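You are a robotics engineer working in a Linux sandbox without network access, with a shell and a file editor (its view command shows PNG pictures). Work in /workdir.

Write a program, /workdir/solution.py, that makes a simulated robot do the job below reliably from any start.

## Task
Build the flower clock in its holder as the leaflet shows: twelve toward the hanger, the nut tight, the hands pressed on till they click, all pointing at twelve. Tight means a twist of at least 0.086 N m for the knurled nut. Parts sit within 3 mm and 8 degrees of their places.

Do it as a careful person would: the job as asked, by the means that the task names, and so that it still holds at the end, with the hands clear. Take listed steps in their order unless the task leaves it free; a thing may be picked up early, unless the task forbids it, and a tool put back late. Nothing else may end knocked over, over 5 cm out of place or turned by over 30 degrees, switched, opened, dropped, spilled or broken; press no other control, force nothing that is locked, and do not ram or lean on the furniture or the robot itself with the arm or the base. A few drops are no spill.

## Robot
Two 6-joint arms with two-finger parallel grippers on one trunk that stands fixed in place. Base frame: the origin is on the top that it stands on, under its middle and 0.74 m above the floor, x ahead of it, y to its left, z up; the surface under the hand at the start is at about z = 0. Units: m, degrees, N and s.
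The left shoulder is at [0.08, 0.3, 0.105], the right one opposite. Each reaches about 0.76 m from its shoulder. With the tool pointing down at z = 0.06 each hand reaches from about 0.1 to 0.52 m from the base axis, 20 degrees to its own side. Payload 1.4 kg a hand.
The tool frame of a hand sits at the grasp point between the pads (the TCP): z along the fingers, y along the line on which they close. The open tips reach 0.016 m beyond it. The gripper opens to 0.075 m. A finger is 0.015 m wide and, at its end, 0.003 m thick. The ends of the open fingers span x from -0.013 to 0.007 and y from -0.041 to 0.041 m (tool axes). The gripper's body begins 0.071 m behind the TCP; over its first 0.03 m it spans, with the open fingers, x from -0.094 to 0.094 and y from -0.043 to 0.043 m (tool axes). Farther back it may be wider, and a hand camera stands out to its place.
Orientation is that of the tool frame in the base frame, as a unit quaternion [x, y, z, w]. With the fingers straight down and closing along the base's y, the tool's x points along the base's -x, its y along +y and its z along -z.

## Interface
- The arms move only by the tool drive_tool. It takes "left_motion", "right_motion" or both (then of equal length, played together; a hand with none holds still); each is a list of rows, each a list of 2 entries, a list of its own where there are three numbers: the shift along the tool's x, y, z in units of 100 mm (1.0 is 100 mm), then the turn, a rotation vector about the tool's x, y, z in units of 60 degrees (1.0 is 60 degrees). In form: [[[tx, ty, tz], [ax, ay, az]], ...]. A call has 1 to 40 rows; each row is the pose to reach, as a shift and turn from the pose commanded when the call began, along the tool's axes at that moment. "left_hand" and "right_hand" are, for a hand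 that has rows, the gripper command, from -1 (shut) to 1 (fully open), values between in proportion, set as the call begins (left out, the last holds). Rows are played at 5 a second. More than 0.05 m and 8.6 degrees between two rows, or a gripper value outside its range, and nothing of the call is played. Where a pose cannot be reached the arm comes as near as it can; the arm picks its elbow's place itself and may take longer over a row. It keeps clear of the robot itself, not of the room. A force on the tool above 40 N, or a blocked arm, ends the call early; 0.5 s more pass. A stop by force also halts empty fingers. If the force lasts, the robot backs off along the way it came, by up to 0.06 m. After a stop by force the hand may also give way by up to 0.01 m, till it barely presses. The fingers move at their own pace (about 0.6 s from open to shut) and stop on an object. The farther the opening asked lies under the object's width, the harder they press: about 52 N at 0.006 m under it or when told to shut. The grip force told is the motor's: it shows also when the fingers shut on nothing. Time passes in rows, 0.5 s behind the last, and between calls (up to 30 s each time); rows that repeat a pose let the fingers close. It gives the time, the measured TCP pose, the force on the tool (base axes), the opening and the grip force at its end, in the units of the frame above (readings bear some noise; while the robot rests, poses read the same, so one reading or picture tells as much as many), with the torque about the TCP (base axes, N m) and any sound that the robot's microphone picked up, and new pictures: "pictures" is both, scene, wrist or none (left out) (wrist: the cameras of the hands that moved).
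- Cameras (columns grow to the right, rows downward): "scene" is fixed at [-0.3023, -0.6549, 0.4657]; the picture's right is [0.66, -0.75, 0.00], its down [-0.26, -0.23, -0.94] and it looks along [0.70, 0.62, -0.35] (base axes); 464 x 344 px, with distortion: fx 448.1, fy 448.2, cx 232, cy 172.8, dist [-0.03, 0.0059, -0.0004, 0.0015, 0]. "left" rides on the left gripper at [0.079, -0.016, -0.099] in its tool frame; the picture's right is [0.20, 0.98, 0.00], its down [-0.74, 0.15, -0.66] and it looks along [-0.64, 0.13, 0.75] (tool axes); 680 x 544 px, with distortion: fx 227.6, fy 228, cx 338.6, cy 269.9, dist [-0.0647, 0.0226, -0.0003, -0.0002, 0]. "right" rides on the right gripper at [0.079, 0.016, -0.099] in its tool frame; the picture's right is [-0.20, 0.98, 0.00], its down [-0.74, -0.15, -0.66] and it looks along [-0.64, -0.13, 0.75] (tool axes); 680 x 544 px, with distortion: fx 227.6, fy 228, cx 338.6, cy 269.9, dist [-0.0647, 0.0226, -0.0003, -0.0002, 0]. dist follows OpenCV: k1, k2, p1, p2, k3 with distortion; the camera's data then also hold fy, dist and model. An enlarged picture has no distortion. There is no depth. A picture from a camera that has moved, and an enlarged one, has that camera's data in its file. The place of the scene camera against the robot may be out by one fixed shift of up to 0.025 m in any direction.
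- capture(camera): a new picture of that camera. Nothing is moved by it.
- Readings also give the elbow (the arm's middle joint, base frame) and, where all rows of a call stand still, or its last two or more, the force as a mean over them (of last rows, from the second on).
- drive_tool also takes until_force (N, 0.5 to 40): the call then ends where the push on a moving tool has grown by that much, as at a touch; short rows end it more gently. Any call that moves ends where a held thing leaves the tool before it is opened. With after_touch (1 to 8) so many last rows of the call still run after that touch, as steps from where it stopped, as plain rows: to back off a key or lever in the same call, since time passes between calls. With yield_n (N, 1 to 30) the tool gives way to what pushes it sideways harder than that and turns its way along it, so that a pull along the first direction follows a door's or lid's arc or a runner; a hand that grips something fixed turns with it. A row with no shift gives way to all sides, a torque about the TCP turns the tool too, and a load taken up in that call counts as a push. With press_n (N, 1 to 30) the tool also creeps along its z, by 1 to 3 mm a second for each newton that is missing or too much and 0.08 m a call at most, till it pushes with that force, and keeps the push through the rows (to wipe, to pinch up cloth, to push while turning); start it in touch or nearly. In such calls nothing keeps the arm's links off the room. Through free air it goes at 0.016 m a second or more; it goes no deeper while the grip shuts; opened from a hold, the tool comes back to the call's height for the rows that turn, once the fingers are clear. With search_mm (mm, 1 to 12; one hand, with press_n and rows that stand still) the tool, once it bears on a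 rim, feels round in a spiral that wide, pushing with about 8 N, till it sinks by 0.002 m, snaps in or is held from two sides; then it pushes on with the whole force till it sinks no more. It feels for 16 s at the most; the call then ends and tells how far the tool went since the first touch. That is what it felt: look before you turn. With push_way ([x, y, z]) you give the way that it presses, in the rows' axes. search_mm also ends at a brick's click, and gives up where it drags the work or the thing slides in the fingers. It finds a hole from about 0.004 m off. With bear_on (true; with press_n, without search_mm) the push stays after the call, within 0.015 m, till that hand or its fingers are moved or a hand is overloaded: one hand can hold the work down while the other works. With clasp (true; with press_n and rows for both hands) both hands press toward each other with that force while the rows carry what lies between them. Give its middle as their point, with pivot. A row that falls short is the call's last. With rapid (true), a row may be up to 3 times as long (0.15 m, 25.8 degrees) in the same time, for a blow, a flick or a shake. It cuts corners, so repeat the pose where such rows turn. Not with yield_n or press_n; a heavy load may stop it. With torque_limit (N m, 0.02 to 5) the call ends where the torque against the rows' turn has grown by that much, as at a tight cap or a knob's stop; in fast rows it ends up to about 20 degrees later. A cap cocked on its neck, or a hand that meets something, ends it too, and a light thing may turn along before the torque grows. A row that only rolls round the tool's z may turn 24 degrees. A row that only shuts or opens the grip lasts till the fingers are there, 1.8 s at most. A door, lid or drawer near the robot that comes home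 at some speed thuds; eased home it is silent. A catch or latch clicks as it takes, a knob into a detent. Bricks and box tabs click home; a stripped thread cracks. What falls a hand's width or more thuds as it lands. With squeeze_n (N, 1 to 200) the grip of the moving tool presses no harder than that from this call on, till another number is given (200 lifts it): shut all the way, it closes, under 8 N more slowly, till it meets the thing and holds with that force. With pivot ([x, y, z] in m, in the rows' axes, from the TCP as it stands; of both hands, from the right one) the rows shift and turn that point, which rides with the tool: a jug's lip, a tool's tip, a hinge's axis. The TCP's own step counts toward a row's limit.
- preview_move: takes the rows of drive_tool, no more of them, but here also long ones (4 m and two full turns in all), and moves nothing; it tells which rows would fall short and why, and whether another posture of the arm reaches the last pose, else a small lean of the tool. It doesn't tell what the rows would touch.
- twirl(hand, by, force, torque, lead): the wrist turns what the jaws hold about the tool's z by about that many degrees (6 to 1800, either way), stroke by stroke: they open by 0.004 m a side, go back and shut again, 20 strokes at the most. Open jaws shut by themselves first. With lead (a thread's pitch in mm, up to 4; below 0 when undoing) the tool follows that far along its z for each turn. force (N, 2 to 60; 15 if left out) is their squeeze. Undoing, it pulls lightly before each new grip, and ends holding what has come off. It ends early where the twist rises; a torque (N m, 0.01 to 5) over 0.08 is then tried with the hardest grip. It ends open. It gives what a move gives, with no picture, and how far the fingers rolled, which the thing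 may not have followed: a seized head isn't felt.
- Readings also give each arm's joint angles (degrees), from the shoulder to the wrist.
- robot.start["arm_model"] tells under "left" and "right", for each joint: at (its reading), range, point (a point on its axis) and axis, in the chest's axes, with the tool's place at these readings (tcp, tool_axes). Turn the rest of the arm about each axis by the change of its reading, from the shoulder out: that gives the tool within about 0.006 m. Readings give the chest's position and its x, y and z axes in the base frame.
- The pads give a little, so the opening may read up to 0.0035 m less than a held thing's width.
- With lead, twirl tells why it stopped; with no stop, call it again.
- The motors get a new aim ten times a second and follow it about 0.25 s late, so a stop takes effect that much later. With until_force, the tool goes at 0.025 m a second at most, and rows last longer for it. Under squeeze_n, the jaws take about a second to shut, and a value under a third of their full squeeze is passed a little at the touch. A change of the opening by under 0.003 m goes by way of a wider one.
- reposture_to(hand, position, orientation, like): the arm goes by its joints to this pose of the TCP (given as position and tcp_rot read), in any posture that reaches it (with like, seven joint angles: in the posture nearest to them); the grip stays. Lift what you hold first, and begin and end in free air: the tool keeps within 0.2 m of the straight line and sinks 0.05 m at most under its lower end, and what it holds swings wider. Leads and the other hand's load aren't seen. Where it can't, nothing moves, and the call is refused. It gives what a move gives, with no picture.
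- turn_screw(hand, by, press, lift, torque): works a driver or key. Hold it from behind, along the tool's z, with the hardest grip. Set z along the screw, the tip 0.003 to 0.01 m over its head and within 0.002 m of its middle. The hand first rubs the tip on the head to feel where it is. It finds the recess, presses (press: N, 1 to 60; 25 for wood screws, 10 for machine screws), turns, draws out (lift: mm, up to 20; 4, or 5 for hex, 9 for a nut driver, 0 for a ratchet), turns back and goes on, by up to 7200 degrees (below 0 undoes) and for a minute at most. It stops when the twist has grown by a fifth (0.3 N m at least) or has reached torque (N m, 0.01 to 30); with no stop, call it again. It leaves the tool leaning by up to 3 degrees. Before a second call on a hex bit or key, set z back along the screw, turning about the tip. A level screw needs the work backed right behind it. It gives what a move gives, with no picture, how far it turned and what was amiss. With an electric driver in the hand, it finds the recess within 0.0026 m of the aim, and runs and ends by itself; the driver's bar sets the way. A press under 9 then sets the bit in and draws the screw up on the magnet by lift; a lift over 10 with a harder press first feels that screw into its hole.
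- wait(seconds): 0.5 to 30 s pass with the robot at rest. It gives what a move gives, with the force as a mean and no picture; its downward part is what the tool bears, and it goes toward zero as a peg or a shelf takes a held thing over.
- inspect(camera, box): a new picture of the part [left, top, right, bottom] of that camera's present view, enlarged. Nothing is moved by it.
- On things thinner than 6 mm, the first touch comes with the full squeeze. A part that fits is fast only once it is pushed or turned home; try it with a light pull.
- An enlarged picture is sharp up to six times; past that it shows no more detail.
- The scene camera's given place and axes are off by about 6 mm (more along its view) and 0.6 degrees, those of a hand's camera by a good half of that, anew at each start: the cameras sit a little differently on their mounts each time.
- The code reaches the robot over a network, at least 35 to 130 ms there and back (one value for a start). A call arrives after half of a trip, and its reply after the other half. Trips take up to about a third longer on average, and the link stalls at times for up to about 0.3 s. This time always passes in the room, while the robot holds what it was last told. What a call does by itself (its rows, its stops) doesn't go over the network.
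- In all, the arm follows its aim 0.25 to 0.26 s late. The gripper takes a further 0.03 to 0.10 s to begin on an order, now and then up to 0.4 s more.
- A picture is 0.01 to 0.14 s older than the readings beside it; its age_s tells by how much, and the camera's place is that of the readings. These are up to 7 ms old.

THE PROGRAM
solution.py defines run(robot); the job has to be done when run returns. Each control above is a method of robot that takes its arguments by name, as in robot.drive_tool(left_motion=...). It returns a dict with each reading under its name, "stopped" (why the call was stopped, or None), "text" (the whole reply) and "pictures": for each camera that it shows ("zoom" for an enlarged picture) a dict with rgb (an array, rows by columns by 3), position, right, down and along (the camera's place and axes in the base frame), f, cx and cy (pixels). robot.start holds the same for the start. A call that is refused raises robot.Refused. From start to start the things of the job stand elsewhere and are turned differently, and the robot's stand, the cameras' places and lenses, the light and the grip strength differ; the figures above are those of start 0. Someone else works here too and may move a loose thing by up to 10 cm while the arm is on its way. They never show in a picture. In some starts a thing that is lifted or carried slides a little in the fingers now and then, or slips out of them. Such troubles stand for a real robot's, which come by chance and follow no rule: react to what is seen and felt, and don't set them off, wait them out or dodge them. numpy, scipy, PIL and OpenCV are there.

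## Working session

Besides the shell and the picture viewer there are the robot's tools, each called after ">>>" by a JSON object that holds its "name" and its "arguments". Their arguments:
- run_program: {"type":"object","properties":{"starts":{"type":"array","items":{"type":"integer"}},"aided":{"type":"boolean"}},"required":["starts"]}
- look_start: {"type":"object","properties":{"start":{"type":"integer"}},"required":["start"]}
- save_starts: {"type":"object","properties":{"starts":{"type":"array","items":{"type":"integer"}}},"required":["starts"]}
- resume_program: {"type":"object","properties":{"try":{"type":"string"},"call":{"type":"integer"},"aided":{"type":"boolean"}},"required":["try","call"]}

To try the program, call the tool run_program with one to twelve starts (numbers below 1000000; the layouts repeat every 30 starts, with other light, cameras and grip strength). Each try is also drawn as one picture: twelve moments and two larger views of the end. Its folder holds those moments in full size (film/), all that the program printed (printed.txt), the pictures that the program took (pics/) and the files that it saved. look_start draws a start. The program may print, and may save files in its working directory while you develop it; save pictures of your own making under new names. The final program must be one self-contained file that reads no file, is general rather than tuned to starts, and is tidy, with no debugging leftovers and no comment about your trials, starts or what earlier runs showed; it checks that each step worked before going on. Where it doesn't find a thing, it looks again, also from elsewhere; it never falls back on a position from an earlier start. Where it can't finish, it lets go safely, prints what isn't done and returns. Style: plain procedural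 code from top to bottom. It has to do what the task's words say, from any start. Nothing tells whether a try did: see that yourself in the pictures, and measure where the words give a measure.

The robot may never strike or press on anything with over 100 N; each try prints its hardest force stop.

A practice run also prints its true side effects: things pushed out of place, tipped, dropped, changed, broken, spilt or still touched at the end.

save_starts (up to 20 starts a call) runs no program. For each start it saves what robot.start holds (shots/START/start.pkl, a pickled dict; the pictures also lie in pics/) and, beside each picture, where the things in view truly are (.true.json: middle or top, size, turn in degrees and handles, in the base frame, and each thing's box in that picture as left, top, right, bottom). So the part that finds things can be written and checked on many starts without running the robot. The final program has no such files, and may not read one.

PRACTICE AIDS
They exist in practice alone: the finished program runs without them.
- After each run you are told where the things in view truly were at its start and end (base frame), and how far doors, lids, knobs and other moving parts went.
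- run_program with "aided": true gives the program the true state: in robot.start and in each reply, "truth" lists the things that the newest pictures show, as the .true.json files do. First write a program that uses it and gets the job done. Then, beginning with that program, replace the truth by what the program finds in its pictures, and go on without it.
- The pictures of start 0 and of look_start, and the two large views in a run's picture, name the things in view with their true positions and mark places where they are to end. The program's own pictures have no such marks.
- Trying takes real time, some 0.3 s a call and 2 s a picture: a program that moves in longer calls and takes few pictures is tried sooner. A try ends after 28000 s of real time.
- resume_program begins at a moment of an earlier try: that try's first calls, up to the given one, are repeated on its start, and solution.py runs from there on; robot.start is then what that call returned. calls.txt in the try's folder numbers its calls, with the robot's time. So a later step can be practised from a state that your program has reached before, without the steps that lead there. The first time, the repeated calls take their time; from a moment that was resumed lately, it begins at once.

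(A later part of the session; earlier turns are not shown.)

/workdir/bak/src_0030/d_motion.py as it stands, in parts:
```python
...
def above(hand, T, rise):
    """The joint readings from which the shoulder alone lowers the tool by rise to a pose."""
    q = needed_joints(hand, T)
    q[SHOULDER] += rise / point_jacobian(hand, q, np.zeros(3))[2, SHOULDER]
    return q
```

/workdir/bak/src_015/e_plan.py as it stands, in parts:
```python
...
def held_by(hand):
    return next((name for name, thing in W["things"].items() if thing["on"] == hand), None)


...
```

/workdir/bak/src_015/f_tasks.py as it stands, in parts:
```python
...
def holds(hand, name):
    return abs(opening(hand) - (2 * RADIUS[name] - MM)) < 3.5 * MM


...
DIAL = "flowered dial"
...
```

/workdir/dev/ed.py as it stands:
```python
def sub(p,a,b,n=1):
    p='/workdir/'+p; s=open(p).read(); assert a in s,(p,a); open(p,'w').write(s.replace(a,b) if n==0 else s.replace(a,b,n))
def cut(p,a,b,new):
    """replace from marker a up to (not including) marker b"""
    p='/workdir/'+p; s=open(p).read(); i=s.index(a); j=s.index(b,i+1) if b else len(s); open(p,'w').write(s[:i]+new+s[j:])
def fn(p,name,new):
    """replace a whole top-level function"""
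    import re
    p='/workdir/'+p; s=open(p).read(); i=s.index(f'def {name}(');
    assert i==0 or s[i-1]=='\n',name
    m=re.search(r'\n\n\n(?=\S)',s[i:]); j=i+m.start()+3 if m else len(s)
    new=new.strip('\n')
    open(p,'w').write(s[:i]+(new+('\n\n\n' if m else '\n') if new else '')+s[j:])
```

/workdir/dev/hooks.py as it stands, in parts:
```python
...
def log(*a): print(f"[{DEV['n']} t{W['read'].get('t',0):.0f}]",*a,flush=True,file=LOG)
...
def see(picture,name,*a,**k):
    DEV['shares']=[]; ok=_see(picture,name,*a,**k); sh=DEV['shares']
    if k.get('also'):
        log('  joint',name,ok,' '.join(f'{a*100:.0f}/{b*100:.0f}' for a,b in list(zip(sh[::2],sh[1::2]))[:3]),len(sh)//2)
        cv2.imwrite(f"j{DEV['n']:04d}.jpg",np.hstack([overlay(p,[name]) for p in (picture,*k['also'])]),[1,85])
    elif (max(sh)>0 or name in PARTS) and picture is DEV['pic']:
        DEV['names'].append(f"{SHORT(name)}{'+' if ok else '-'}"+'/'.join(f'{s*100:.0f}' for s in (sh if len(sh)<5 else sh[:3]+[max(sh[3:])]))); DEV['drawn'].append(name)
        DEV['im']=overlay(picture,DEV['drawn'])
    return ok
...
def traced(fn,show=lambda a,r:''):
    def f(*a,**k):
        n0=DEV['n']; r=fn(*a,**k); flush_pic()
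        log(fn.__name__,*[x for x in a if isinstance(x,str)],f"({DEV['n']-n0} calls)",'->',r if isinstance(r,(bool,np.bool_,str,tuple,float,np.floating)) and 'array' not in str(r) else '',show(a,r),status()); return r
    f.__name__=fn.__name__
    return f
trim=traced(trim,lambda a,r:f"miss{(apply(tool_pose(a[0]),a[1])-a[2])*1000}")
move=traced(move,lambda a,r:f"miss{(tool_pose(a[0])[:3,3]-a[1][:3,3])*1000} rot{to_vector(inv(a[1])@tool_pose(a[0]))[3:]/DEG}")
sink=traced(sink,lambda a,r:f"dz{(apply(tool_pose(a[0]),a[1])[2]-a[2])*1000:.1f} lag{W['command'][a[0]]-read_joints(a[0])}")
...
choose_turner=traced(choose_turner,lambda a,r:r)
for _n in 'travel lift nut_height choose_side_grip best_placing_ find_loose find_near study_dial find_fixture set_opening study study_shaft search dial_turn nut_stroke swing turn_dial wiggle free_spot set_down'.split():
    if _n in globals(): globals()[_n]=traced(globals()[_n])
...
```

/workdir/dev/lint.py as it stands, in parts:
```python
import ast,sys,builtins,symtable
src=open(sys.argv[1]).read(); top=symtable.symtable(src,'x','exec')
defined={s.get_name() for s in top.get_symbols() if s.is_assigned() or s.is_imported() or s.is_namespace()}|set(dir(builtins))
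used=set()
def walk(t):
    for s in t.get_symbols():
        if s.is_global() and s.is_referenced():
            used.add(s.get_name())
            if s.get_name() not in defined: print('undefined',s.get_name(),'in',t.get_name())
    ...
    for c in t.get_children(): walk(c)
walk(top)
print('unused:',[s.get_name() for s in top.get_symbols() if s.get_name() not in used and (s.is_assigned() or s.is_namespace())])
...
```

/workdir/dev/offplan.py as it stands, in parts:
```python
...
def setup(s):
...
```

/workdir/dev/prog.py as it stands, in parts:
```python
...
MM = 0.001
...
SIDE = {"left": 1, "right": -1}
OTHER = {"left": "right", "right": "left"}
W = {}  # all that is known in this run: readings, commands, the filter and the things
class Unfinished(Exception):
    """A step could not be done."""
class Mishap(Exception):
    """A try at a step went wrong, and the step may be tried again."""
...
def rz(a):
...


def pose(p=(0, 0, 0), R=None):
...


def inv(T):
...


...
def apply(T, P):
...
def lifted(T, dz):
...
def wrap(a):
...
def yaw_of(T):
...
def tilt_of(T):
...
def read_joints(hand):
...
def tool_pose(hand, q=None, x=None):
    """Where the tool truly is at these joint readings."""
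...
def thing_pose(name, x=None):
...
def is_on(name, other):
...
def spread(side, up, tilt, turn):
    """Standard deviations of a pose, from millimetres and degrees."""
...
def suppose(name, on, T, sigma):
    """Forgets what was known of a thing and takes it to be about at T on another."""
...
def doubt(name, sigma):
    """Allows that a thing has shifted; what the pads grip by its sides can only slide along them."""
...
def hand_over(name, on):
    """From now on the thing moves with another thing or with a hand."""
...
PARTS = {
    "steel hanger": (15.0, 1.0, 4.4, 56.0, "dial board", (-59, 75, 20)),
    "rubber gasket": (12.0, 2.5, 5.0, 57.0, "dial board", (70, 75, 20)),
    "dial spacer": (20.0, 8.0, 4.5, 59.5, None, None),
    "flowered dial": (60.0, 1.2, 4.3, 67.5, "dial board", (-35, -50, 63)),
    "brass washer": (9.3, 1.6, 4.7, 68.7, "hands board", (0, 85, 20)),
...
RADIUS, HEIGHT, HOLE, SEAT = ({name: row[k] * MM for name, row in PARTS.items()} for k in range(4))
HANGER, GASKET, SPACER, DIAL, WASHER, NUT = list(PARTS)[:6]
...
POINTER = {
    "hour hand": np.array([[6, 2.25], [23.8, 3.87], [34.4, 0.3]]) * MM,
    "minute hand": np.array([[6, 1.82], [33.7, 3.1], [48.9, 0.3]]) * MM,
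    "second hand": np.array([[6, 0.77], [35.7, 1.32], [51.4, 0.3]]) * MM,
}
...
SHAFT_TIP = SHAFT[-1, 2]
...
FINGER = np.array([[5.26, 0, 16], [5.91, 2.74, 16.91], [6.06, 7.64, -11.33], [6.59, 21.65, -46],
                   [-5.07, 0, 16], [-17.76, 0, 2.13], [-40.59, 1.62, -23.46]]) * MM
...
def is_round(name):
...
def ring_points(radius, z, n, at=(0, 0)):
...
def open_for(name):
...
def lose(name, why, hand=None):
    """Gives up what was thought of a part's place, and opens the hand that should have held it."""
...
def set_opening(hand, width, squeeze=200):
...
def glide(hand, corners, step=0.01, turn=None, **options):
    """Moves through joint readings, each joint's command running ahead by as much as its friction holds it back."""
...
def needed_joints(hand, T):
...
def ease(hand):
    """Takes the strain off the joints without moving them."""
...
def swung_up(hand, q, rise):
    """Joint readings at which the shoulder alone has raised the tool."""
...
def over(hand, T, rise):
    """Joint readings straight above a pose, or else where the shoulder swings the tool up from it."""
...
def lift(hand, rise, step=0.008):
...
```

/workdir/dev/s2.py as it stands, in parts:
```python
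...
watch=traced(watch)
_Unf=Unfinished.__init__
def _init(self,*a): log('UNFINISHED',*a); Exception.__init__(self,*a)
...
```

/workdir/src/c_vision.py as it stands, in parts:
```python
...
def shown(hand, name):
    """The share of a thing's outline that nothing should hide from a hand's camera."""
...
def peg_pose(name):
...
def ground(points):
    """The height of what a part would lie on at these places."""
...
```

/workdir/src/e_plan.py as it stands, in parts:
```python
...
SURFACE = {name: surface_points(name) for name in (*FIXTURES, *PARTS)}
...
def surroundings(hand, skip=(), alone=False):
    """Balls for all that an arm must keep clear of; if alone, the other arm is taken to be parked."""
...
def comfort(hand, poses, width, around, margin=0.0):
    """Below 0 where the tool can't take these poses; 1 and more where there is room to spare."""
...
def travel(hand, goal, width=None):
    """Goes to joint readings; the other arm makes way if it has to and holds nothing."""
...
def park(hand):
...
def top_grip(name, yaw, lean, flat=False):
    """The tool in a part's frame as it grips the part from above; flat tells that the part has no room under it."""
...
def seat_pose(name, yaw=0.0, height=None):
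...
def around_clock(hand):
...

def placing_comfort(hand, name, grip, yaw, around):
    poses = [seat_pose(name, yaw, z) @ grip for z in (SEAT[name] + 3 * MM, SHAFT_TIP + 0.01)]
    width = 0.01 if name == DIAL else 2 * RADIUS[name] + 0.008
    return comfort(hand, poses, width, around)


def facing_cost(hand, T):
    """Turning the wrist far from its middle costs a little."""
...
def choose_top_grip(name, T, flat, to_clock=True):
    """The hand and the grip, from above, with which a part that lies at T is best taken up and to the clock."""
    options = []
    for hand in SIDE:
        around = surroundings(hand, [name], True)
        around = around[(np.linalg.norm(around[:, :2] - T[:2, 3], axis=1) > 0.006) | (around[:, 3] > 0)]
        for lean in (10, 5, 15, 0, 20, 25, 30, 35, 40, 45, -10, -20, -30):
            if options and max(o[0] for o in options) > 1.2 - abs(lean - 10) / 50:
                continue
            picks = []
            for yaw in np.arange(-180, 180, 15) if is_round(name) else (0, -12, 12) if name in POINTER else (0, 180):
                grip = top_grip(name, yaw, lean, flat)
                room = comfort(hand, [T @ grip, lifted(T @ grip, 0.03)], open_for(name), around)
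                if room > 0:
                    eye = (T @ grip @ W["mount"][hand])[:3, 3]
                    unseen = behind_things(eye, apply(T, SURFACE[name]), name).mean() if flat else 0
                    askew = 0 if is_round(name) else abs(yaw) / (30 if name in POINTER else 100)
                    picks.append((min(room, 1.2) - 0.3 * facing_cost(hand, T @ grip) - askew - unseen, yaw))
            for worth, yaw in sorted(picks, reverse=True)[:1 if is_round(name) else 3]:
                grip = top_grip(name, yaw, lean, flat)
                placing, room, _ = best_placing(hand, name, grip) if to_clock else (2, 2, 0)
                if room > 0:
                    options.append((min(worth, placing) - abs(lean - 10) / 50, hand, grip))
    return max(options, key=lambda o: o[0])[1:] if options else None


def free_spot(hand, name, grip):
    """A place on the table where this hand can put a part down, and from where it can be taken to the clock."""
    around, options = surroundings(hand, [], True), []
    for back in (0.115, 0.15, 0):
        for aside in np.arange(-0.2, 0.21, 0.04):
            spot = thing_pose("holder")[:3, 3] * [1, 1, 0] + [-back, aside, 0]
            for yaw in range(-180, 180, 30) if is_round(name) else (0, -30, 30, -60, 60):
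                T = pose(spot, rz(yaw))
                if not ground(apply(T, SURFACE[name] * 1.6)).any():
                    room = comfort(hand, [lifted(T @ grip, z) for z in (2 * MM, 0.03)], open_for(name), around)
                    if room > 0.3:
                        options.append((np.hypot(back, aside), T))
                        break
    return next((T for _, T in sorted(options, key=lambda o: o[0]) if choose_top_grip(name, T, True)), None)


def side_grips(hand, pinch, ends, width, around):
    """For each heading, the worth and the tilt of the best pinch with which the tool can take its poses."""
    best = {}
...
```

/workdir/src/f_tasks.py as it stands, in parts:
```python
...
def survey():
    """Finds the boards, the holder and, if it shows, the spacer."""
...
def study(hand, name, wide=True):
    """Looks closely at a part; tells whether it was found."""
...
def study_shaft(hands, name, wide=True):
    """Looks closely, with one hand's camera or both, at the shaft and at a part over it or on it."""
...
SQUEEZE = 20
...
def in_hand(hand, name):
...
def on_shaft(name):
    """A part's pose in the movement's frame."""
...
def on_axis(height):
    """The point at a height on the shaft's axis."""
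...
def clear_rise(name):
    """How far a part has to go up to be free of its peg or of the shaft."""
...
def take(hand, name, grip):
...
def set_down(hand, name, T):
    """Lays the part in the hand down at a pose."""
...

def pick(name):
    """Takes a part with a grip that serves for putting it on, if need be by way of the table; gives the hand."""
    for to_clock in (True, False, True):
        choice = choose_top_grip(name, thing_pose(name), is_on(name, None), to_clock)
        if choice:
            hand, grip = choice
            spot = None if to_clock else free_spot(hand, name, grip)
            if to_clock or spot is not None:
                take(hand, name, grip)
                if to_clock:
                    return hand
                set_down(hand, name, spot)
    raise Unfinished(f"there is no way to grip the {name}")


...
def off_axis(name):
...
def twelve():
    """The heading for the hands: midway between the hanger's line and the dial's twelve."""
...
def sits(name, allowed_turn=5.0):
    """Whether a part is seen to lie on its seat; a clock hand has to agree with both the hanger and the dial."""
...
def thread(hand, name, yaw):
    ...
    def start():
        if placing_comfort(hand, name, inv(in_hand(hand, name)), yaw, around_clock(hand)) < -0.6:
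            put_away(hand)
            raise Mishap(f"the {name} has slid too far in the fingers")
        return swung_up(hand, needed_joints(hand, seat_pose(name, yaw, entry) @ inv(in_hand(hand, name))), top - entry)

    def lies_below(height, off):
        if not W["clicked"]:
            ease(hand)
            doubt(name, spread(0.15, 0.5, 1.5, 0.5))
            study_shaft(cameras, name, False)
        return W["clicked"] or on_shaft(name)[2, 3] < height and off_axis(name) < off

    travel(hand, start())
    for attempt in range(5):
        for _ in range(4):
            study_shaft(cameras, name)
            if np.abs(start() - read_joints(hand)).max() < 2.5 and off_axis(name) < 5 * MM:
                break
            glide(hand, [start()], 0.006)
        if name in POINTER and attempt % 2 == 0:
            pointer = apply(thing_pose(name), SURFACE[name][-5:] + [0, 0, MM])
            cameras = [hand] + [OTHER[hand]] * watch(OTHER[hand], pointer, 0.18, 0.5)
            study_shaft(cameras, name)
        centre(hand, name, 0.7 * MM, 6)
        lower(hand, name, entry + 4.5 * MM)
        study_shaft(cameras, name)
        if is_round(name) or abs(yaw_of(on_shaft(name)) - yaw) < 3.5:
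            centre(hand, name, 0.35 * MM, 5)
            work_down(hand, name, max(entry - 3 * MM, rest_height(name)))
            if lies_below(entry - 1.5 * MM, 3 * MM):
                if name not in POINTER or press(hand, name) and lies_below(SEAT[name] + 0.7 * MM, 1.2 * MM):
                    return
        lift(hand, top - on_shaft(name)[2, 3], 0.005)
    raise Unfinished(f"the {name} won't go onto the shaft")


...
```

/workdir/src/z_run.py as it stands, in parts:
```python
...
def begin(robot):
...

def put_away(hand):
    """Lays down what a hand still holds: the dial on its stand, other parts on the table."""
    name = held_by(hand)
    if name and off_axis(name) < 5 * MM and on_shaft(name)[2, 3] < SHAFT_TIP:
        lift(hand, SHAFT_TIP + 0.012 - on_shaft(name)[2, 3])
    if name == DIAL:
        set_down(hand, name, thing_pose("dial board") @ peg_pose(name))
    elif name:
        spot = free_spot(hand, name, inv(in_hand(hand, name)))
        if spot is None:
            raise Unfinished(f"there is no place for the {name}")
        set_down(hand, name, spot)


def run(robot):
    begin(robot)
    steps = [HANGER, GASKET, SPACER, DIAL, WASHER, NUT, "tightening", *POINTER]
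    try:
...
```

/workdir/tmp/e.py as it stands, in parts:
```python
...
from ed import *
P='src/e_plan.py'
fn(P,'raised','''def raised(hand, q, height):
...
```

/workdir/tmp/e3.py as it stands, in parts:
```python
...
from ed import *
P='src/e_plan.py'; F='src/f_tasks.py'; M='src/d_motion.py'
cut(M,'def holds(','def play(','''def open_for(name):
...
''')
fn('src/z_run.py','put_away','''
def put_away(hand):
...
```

```bash
cd /workdir; grep -h "choose_top_grip" runs/02[012]_*/log.txt | grep -v " hand (" | sed 's/.*choose_top_grip //; s/ (. calls) -> */:/; s/ yaw.*//' | sort | uniq -c | sort -k2,3 | awk '{printf "%s | ", $0} END {print ""}' | sed 's/  */ /g'; cat dev/offplan.py
```

```text
 2 brass washer:left lean20 | 7 brass washer:left lean10 | 2 brass washer:right lean15 | 2 brass washer:right lean20 | 10 brass washer:right lean10 | 1 dial spacer:left lean25 | 1 dial spacer:left lean30 | 12 dial spacer:left lean10 | 1 dial spacer:right lean25 | 1 dial spacer:right lean5 | 2 dial spacer:right lean15 | 3 dial spacer:right lean20 | 5 dial spacer:right lean10 | 1 knurled nut:left lean15 | 1 knurled nut:left lean20 | 10 knurled nut:left lean10 | 3 knurled nut:right lean15 | 8 knurled nut:right lean10 | 24 rubber gasket:left lean10 | 25 steel hanger:left lean10 | 
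import sys,pickle,time; sys.path.insert(0,'/workdir/dev')
exec(open('/workdir/dev/prog.py').read())
from kin import layout
np.set_printoptions(precision=1,suppress=True,linewidth=200)
class R: pass
R.start=pickle.load(open(f'/workdir/shots/0/start.pkl','rb'))
def setup(s):
    t=layout(s); W['robot']=R; W['read']=R.start
    start_filter([*FIXTURES,*PARTS]); start_cameras()
    z=np.zeros(6)
    for n,tn in (('holder','clock holder'),('dial board',)*2,('hands board',)*2):
        suppose(n,None,pose((*t[tn]['centre'][:2],0),rz(t[tn]['yaw']+90)),z)
    suppose('movement','holder',np.eye(4),z)
    for n,row in PARTS.items():
        if row[4]: suppose(n,row[4],peg_pose(n),z)
    suppose('dial spacer',None,pose(np.array(t['dial spacer']['centre'])-[0,0,.004]),z)
if __name__=='__main__':
  for s in map(int,sys.argv[1:]):
    setup(s); out=[]; t0=time.time()
    for n in PARTS:
        if n=='flowered dial':
            o=choose_side_grip(); out.append('DIAL '+(f'{o[1][0]} {o[0]:.2f} {o[2:]}' if o else 'NONE'))
        else:
            o=choose_top_grip(n,thing_pose(n),is_on(n,None)); out.append(n.split()[0 if n in POINTER else 1][:3]+' '+(f'{o[0][0]}/{180-tilt_of(o[1]):.0f}'+(f'/{wrap(yaw_of(o[1])+180):.0f}' if n in POINTER else '') if o else 'NONE'))
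            if n==NUT: t=choose_turner(); out.append(f"T{t['hand'][0]} {t['lean']} {t['middle']} {t['half']}")
        suppose(n,'movement',pose((0,0,SEAT[n])),np.zeros(6))
    print(s,' | '.join(out),f'{time.time()-t0:.0f}s',flush=True)
```

```bash
cd /workdir; python3 - <<'E'
import sys; sys.path.insert(0,'/workdir/dev')
from ed import *
p='src/e_plan.py'
sub(p,'''    """The hand and the grip, from above, with which a part that lies at T is best taken up and to the clock."""
    options = []''','''    """The worth, the hand and the grip, from above, with which a part that lies at T is best taken up and to the clock."""
    options = []''')
sub(p,'''        for lean in (10, 5, 15, 0, 20, 25, 30, 35, 40, 45, -10, -20, -30):''','''        for lean in (10, 5, 15, 0, 20, 25, 30, -10, -20, -30) + (35, 40, 45) * (not to_clock):''')
sub(p,'''    return max(options, key=lambda o: o[0])[1:] if options else None


def free_spot''','''    return max(options, key=lambda o: o[0], default=None)


def free_spot''')
fn(p,'free_spot','''def free_spot(hand, name, grip):
    """A place on the table where this hand can put a part down, and from where it is best taken to the clock; or None."""
    around, holder, spots = surroundings(hand, [], True), thing_pose("holder")[:2, 3], []
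    yaws = range(-180, 180, 60) if is_round(name) else (0, -30, 30, -60, 60)
    for x, aside, yaw in product((0.16, 0.19, 0.22, 0.25, 0.3), np.arange(-0.24, 0.25, 0.04), yaws):
        T = pose((x, holder[1] + aside, 0), rz(yaw))
        if not ground(apply(T, np.vstack([SURFACE[name] * 1.4, ring_points(0.03, 0, 8)]))).any():
            room = comfort(hand, [lifted(T @ grip, z) for z in (2 * MM, 0.03)], open_for(name), around)
            cramped = abs(np.linalg.norm(T[:2, 3] - holder) - 0.18) / 0.05
            if room > 0.3:
                spots.append((min(room, 1.5) - cramped - facing_cost(hand, T @ grip) - abs(yaw) / 150, T))
    options = []
    for _, T in sorted(spots, key=lambda spot: -spot[0])[:30]:
        options.append(((choose_top_grip(name, T, True) or [-9])[0], T))
        if max(o[0] for o in options) > 1.1 - len(options) / 25:
            break
    return max(options, key=lambda o: o[0])[1] if options else None
''')
p='src/f_tasks.py'
fn(p,'grasp','''def close_in(hand, name, grip):
    """Brings the open fingers round a part to a millimetre or so; tells whether they got there."""
    point, goal = inv(grip)[:3, 3], thing_pose(name)[:3, 3]
    trim(hand, point, goal, 0.8 * MM, 0.6 * MM, 6)
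    for _ in range(2):
        if apply(tool_pose(hand), point)[2] < goal[2] - MM:  # a stretched arm goes down in finer steps than up
            glide(hand, [swung_up(hand, read_joints(hand), 0.008)])
            sink(hand, point, goal[2], 1)
            trim(hand, point, goal, 0.8 * MM, 3 * MM, 4)
    return np.linalg.norm(apply(tool_pose(hand), point) - goal) < 4.5 * MM


def grasp(hand, name, grip):
    """Closes the fingers on a part from above."""
    rise = clear_rise(name)
    park(OTHER[hand])
    travel(hand, over(hand, thing_pose(name) @ grip, rise + 0.015), open_for(name))
    for height, step in ((HEIGHT[name] + 0.004, 0.008), (MM, 0.004)):
        if not study(hand, name) and shown(hand, name) > 0.4:
            lose(name, "is not where it was")
        if comfort(hand, [thing_pose(name) @ grip], open_for(name), around_part(hand, name, thing_pose(name))) < -0.3:
            raise Mishap(f"the {name} needs another grip")
        move(hand, lifted(thing_pose(name) @ grip, height), step)
    study(hand, name, False)
    if not close_in(hand, name, grip):
        lift(hand, rise)
        raise Mishap(f"the fingers don't get round the {name}")
    if is_on(name, None) and HEIGHT[name] < 3 * MM:
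        sink(hand, inv(grip)[:3, 3], thing_pose(name)[2, 3] - 2.5 * MM, 1)
    ease(hand)
    set_opening(hand, 0, SQUEEZE)
    doubt(name, spread(0.5, 0.15, 1.5, 5))
    if not holds(hand, name):
        set_opening(hand, open_for(name))
        lift(hand, rise)
        lose(name, "was missed by the fingers")
    study(hand, name, False)
    hand_over(name, hand)
    W["taken"].add(name)
''')
fn(p,'pick','''def pick(name):
    """Takes a part with a grip that serves for putting it on, if need be by way of the table; gives the hand."""
    for to_clock in (True, False, True):
        choice = choose_top_grip(name, thing_pose(name), is_on(name, None), to_clock)
        if choice:
            _, hand, grip = choice
            take(hand, name, grip)
            if to_clock:
                return hand
            put_away(hand)
    raise Unfinished(f"there is no way to grip the {name}")
''')
sub(p,'''    hand, grip = choice
    W["clicked"] = None''','''    _, hand, grip = choice
    W["clicked"] = None''')
sub(p,'''        if placing_comfort(hand, name, inv(in_hand(hand, name)), yaw, around_clock(hand)) < -0.6:
            put_away(hand)
            raise Mishap(f"the {name} has slid too far in the fingers")
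        return swung_up(hand, needed_joints(hand, seat_pose(name, yaw, entry) @ inv(in_hand(hand, name))), top - entry)
''','''        grip = inv(in_hand(hand, name))
        too_deep = name in POINTER and apply(grip, FINGER[[0, 4]])[:, 2].min() < -2.2 * MM
        if too_deep or placing_comfort(hand, name, grip, yaw, around_clock(hand)) < -0.6:
            put_away(hand)
            raise Mishap(f"the {name} has slid too far in the fingers")
        return swung_up(hand, needed_joints(hand, seat_pose(name, yaw, entry) @ grip), top - entry)
''')
sub(p,'''    for attempt in range(5):
        for _ in range(4):
            study_shaft(cameras, name)''','''    for attempt in range(4):
        for _ in range(4):
            study_shaft(cameras, name)''')
sub(p,'''        if is_round(name) or abs(yaw_of(on_shaft(name)) - yaw) < 3.5:
''','''        if is_round(name) or abs(yaw_of(on_shaft(name)) - yaw) < 3.5 and (name == HANGER or W["pointer seen"]):
''')
sub(p,'''        lift(hand, top - on_shaft(name)[2, 3], 0.005)
    raise Unfinished(f"the {name} won't go onto the shaft")''','''        lift(hand, top - on_shaft(name)[2, 3], 0.005)
    put_away(hand)
    raise Mishap(f"the {name} won't go onto the shaft in this grip")''')
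p='src/e_plan.py'
sub(p,'''        around = surroundings(hand, [name], True)
        around = around[(np.linalg.norm(around[:, :2] - T[:2, 3], axis=1) > 0.006) | (around[:, 3] > 0)]
        for lean''','''        around = around_part(hand, name, T)
        for lean''')
sub(p,'''def placing_comfort(''','''def around_part(hand, name, T):
    """What is in the way of a hand that grips a part at T; the part's own pin is not."""
    around = surroundings(hand, [name], True)
    return around[(np.linalg.norm(around[:, :2] - T[:2, 3], axis=1) > 0.006) | (around[:, 3] > 0)]


def placing_comfort(''')
p='src/z_run.py'
fn(p,'put_away','''def put_away(hand):
    """Lays down what a hand still holds: the dial on its stand, other parts on the table."""
    name = held_by(hand)
    if name is None:
        return
    if off_axis(name) < 5 * MM and on_shaft(name)[2, 3] < SHAFT_TIP:
        lift(hand, SHAFT_TIP + 0.012 - on_shaft(name)[2, 3])
    if name == DIAL:
        set_down(hand, name, thing_pose("dial board") @ peg_pose(name))
        return
    for grip in (inv(in_hand(hand, name)), top_grip(name, 0, 10, True)):
        spot = free_spot(hand, name, grip)
        if spot is not None:
            set_down(hand, name, spot @ grip @ in_hand(hand, name))
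            return
    raise Unfinished(f"there is no place for the {name}")
''')
E
grep -n "def set_down" -A16 src/f_tasks.py; grep -n "choose_top_grip" src/*.py dev/hooks.py dev/offplan.py
```

```text
176:def set_down(hand, name, T):
177-    """Lays the part in the hand down at a pose."""
178-    travel(hand, over(hand, T @ inv(in_hand(hand, name)), 0.025))
179-    see_fixtures(wide_picture(hand))
180-    move(hand, lifted(T, 5 * MM) @ inv(in_hand(hand, name)), 0.006)
181-    sink(hand, in_hand(hand, name)[:3, 3], T[2, 3] - 3 * MM, 1.5)
182-    ease(hand)
183-    suppose(name, None, pose((*thing_pose(name)[:2, 3], T[2, 3]), rz(yaw_of(thing_pose(name)))), spread(3, 0.3, 1.5, 4))
184-    if name == DIAL:
185-        withdraw(hand)
186-    else:
187-        set_opening(hand, open_for(name))
188-        lift(hand, 0.03)
189-
190-
191-def pick(name):
192-    """Takes a part with a grip that serves for putting it on, if need be by way of the table; gives the hand."""
src/e_plan.py:248:def choose_top_grip(name, T, flat, to_clock=True):
src/e_plan.py:286:        options.append(((choose_top_grip(name, T, True) or [-9])[0], T))
src/f_tasks.py:194:        choice = choose_top_grip(name, thing_pose(name), is_on(name, None), to_clock)
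src/f_tasks.py:342:    choice = choose_top_grip(name, thing_pose(name), False)
dev/hooks.py:61:choose_top_grip=traced(choose_top_grip,lambda a,r:r and f"{r[0]} lean{180-tilt_of(r[1]):.0f} yaw{wrap(yaw_of(r[1])+180):.0f}")
dev/offplan.py:24:            o=choose_top_grip(n,thing_pose(n),is_on(n,None)); out.append(n.split()[0 if n in POINTER else 1][:3]+' '+(f'{o[0][0]}/{180-tilt_of(o[1]):.0f}'+(f'/{wrap(yaw_of(o[1])+180):.0f}' if n in POINTER else '') if o else 'NONE'))
```

```bash
cd /workdir; python3 - <<'E'
import sys; sys.path.insert(0,'/workdir/dev')
from ed import *
p='src/f_tasks.py'
sub(p,'around_part(hand, name, thing_pose(name))) < -0.3:','around_part(hand, name, thing_pose(name))) < -0.1:')
sub(p,'''    suppose(name, None, pose((*thing_pose(name)[:2, 3], T[2, 3]), rz(yaw_of(thing_pose(name)))), spread(3, 0.3, 1.5, 4))
''','''    lying = pose((*thing_pose(name)[:2, 3], T[2, 3] if name == DIAL else 0), rz(yaw_of(thing_pose(name))))
    suppose(name, None, lying, spread(3, 0.3, 1.5, 4))
''')
p='src/z_run.py'
fn(p,'run','''def check_hands():
    """Looks once more, with the camera that is over the clock, whether all three hands point at twelve."""
    hand = min(SIDE, key=lambda side: np.linalg.norm(tool_pose(side)[:3, 3] - on_axis(SHAFT_TIP)))
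    for name in POINTER:
        study(hand, name, False)
        if not sits(name, 8):
            raise Unfinished(f"the {name} has shifted")


def run(robot):
    begin(robot)
    steps = [(f"putting on the {name}", put_on, name) for name in (HANGER, GASKET, SPACER, DIAL, WASHER, NUT)]
    steps += [("tightening the nut", screw_nut)]
    steps += [(f"pressing on the {name}", put_on, name) for name in POINTER]
    steps += [("all hands at twelve", check_hands)]
    try:
        survey()
        while steps:
            _, step, *arguments = steps[0]
            step(*arguments)
            steps.pop(0)
    except Unfinished as trouble:
        print(f"Stopped: {trouble}. Not done: {', '.join(step[0] for step in steps)}.")
    for hand in SIDE:
        try:
            put_away(hand)
            park(hand)
        except (Unfinished, Mishap) as trouble:
            print(f"The {hand} hand is not clear: {trouble}.")
''')
sub('dev/hooks.py','''r and f"{r[0]} lean{180-tilt_of(r[1]):.0f} yaw{wrap(yaw_of(r[1])+180):.0f}")''','''r and f"{r[1]} lean{180-tilt_of(r[2]):.0f} yaw{wrap(yaw_of(r[2])+180):.0f} worth{r[0]:.2f}")
free_spot=traced(free_spot,lambda a,r:r is not None and f"{r[:2,3]*1000} yaw{yaw_of(r):.0f}")
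close_in=traced(close_in,lambda a,r:f"miss{(apply(tool_pose(a[0]),inv(a[2])[:3,3])-thing_pose(a[1])[:3,3])*1000}")''')
sub('dev/hooks.py',' wiggle free_spot set_down',' wiggle set_down')
sub('dev/hooks.py','''log('  joint',name,ok,''','''log('  joint',name,ok,W['pointer seen'],''')
sub('dev/s2.py','''_Unf=Unfinished.__init__''','''def _minit(self,*a): log('RETRY',*a); Exception.__init__(self,*a)
Mishap.__init__=_minit
_Unf=Unfinished.__init__''')
E
python3 dev/build.py final
cat > dev/t_relay.py <<'E'
import os; os.environ['OMP_NUM_THREADS']=os.environ['OPENBLAS_NUM_THREADS']='1'
from offplan import *
def show(o): return o and f'{o[1][0]}/{180-tilt_of(o[2]):.0f}/{wrap(yaw_of(o[2])+180):.0f} w{o[0]:.2f}'
for s in map(int,sys.argv[1:]):
    setup(s); out=[]
    for n in PARTS:
        if n!=DIAL:
            t0=time.time(); o=choose_top_grip(n,thing_pose(n),is_on(n,None))
            if n in POINTER or not o:
                txt=f'{n[:3]} {show(o)}'
                if not o or n=='second hand':
                    o2=o or choose_top_grip(n,thing_pose(n),is_on(n,None),False); T=free_spot(o2[1],n,o2[2])
                    txt+=f' relay {show(o2)} '+('NONE' if T is None else f'{T[:2,3]*1000} y{yaw_of(T):.0f} {show(choose_top_grip(n,T,True))} {time.time()-t0:.0f}s')
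                out.append(txt)
        suppose(n,'movement',pose((0,0,SEAT[n])),np.zeros(6))
    print(s,thing_pose('holder')[:2,3]*1000,' | '.join(out),flush=True)
E
cd dev; (python3 t_relay.py 5 0 1 2 3 4 6 7 8 10 > ../tmp/a.txt &  python3 t_relay.py 9 11 12 13 14 15 16 17 18 19 > ../tmp/b.txt; wait); cat ../tmp/a.txt ../tmp/b.txt
```

```text
built 2338 lines
5 [355. 190.] hou l/10/0 w1.13 | min l/15/0 w1.01 | sec l/30/-12 w0.33 relay l/30/-12 w0.33 [220.  70.] y0 l/10/0 w1.13 4s
0 [355. -10.] hou r/10/0 w1.15 | min r/10/0 w1.15 | sec r/10/0 w1.15 relay r/10/0 w1.15 [ 220. -130.] y0 r/10/0 w1.15 4s
1 [355. -10.] hou r/10/0 w1.15 | min r/10/0 w1.15 | sec r/10/0 w1.15 relay r/10/0 w1.15 [ 220. -130.] y0 r/10/0 w1.15 4s
2 [355.  40.] hou r/15/0 w1.04 | min r/15/0 w1.04 | sec r/15/0 w1.04 relay r/15/0 w1.04 [220. -80.] y0 l/10/0 w1.09 4s
3 [355.  90.] hou r/25/0 w0.83 | min r/25/0 w0.83 | sec r/25/0 w0.83 relay r/25/0 w0.83 [220. -30.] y0 l/10/0 w1.10 4s
4 [355. -10.] hou r/10/0 w1.15 | min r/10/0 w1.15 | sec r/10/0 w1.15 relay r/10/0 w1.15 [ 220. -130.] y0 r/10/0 w1.15 4s
6 [305.  40.] hou r/10/0 w1.00 | min r/10/12 w0.79 | sec r/10/0 w1.13 relay r/10/0 w1.13 [ 220. -120.] y0 r/10/0 w1.13 3s
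7 [355. -10.] hou r/10/0 w1.15 | min r/10/0 w1.15 | sec r/10/0 w1.15 relay r/10/0 w1.15 [ 220. -130.] y0 r/10/0 w1.15 3s
8 [305.  40.] hou r/10/0 w1.13 | min r/10/0 w1.13 | sec r/10/0 w1.13 relay r/10/0 w1.13 [160. -80.] y30 r/10/0 w1.13 2s
10 [305.  40.] hou r/10/0 w1.13 | min r/10/0 w1.13 | sec r/10/-12 w0.47 relay r/10/-12 w0.47 [ 220. -120.] y30 r/10/0 w1.13 3s
9 [355. 190.] hou l/15/0 w1.02 | min l/30/-12 w0.34 | sec None relay r/10/0 w1.20 [220.  70.] y0 l/10/0 w1.13 3s
11 [355.  90.] hou r/25/0 w0.83 | min r/25/0 w0.83 | sec r/25/0 w0.83 relay r/25/0 w0.83 [220. -30.] y0 l/10/0 w1.10 3s
12 [305. -10.] hou r/10/0 w1.14 | min r/10/0 w1.14 | sec r/10/0 w1.14 relay r/10/0 w1.14 [ 220. -170.] y0 r/10/0 w1.14 3s
13 [305.  40.] hou r/10/0 w1.13 | min r/10/0 w1.13 | sec r/10/0 w1.13 relay r/10/0 w1.13 [160. -80.] y30 r/10/0 w1.13 2s
14 [355.  90.] hou r/25/0 w0.83 | min r/25/0 w0.83 | sec r/25/0 w0.83 relay r/25/0 w0.83 [220. -30.] y0 l/10/0 w1.10 4s
15 [305. -60.] hou r/10/0 w1.15 | min r/10/0 w1.15 | sec r/10/0 w1.15 relay r/10/0 w1.15 [ 220. -220.] y0 r/10/0 w1.15 2s
16 [305.  90.] hou l/10/0 w1.10 | min r/20/0 w0.92 | sec r/20/0 w0.92 relay r/20/0 w0.92 [160. 210.] y30 l/10/0 w1.09 3s
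17 [355.  90.] hou r/25/0 w0.83 | min r/25/0 w0.83 | sec r/25/0 w0.83 relay r/25/0 w0.83 [220. -30.] y0 l/10/0 w1.10 4s
18 [355.  90.] hou r/25/0 w0.83 | min r/25/0 w0.83 | sec r/25/0 w0.83 relay r/25/0 w0.83 [220. -30.] y0 l/10/0 w1.10 4s
19 [305.  40.] hou r/10/0 w1.13 | min r/10/0 w1.13 | sec r/10/0 w1.13 relay r/10/0 w1.13 [160. -80.] y30 r/10/0 w1.13 3s
```

```bash
cd /workdir; python3 - <<'E'
import sys; sys.path.insert(0,'/workdir/dev')
from ed import *
p='src/f_tasks.py'
fn(p,'pick','''def pick(name):
    """Takes a part with a grip that serves for putting it on, by way of the table where that is much easier; gives the hand."""
    direct, relay = (choose_top_grip(name, thing_pose(name), is_on(name, None), to_clock) for to_clock in (True, False))
    if relay and (direct is None or relay[0] > direct[0] + 0.7):
        _, hand, grip = relay
        take(hand, name, grip)
        put_away(hand)
        direct = choose_top_grip(name, thing_pose(name), True)
    if direct is None:
        raise Mishap(f"there is no way to grip the {name}")
    _, hand, grip = direct
    take(hand, name, grip)
    return hand
''')
E
python3 dev/build.py final
cat > dev/t_relay.py <<'E'
import os; os.environ['OMP_NUM_THREADS']=os.environ['OPENBLAS_NUM_THREADS']='1'
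from offplan import *
def show(o): return o and f'{o[1][0]}/{180-tilt_of(o[2]):.0f}/{wrap(yaw_of(o[2])+180):.0f} w{o[0]:.2f}'
for s in map(int,sys.argv[1:]):
    setup(s); out=[]
    for n in PARTS:
        if n!=DIAL:
            o,r=(choose_top_grip(n,thing_pose(n),is_on(n,None),t) for t in (True,False))
            if not o or o[0]<0.8: out.append(f'{n} {show(o)} / {show(r)}'+' RELAY'*bool(r and (not o or r[0]>o[0]+0.7)))
        suppose(n,'movement',pose((0,0,SEAT[n])),np.zeros(6))
    if out: print(s,' | '.join(out),flush=True)
E
cd dev; (python3 t_relay.py 5 0 1 2 3 4 6 7 8 10 > ../tmp/a.txt &  python3 t_relay.py 9 11 12 13 14 15 16 17 18 19 > ../tmp/b.txt; wait); cat ../tmp/a.txt ../tmp/b.txt; cd ..; python3 dev/build.py dev/s2.py; python3 dev/lint.py dev/prog.py | grep -v "unused local" | head; mkdir -p bak/023; cp src/*.py bak/023/
```

```text
built 2340 lines
5 second hand l/30/-12 w0.33 / r/10/0 w1.19 RELAY
6 minute hand r/10/12 w0.79 / r/5/0 w1.10
10 second hand r/10/-12 w0.47 / r/0/0 w0.97
9 minute hand l/30/-12 w0.34 / r/10/0 w1.19 RELAY | second hand None / r/10/0 w1.20 RELAY
13 dial spacer l/30/-15 w0.32 / l/30/-15 w0.32
built 2340 lines
unused: ['solids_of', 'surface_points', 'run']
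long lines: 3
```

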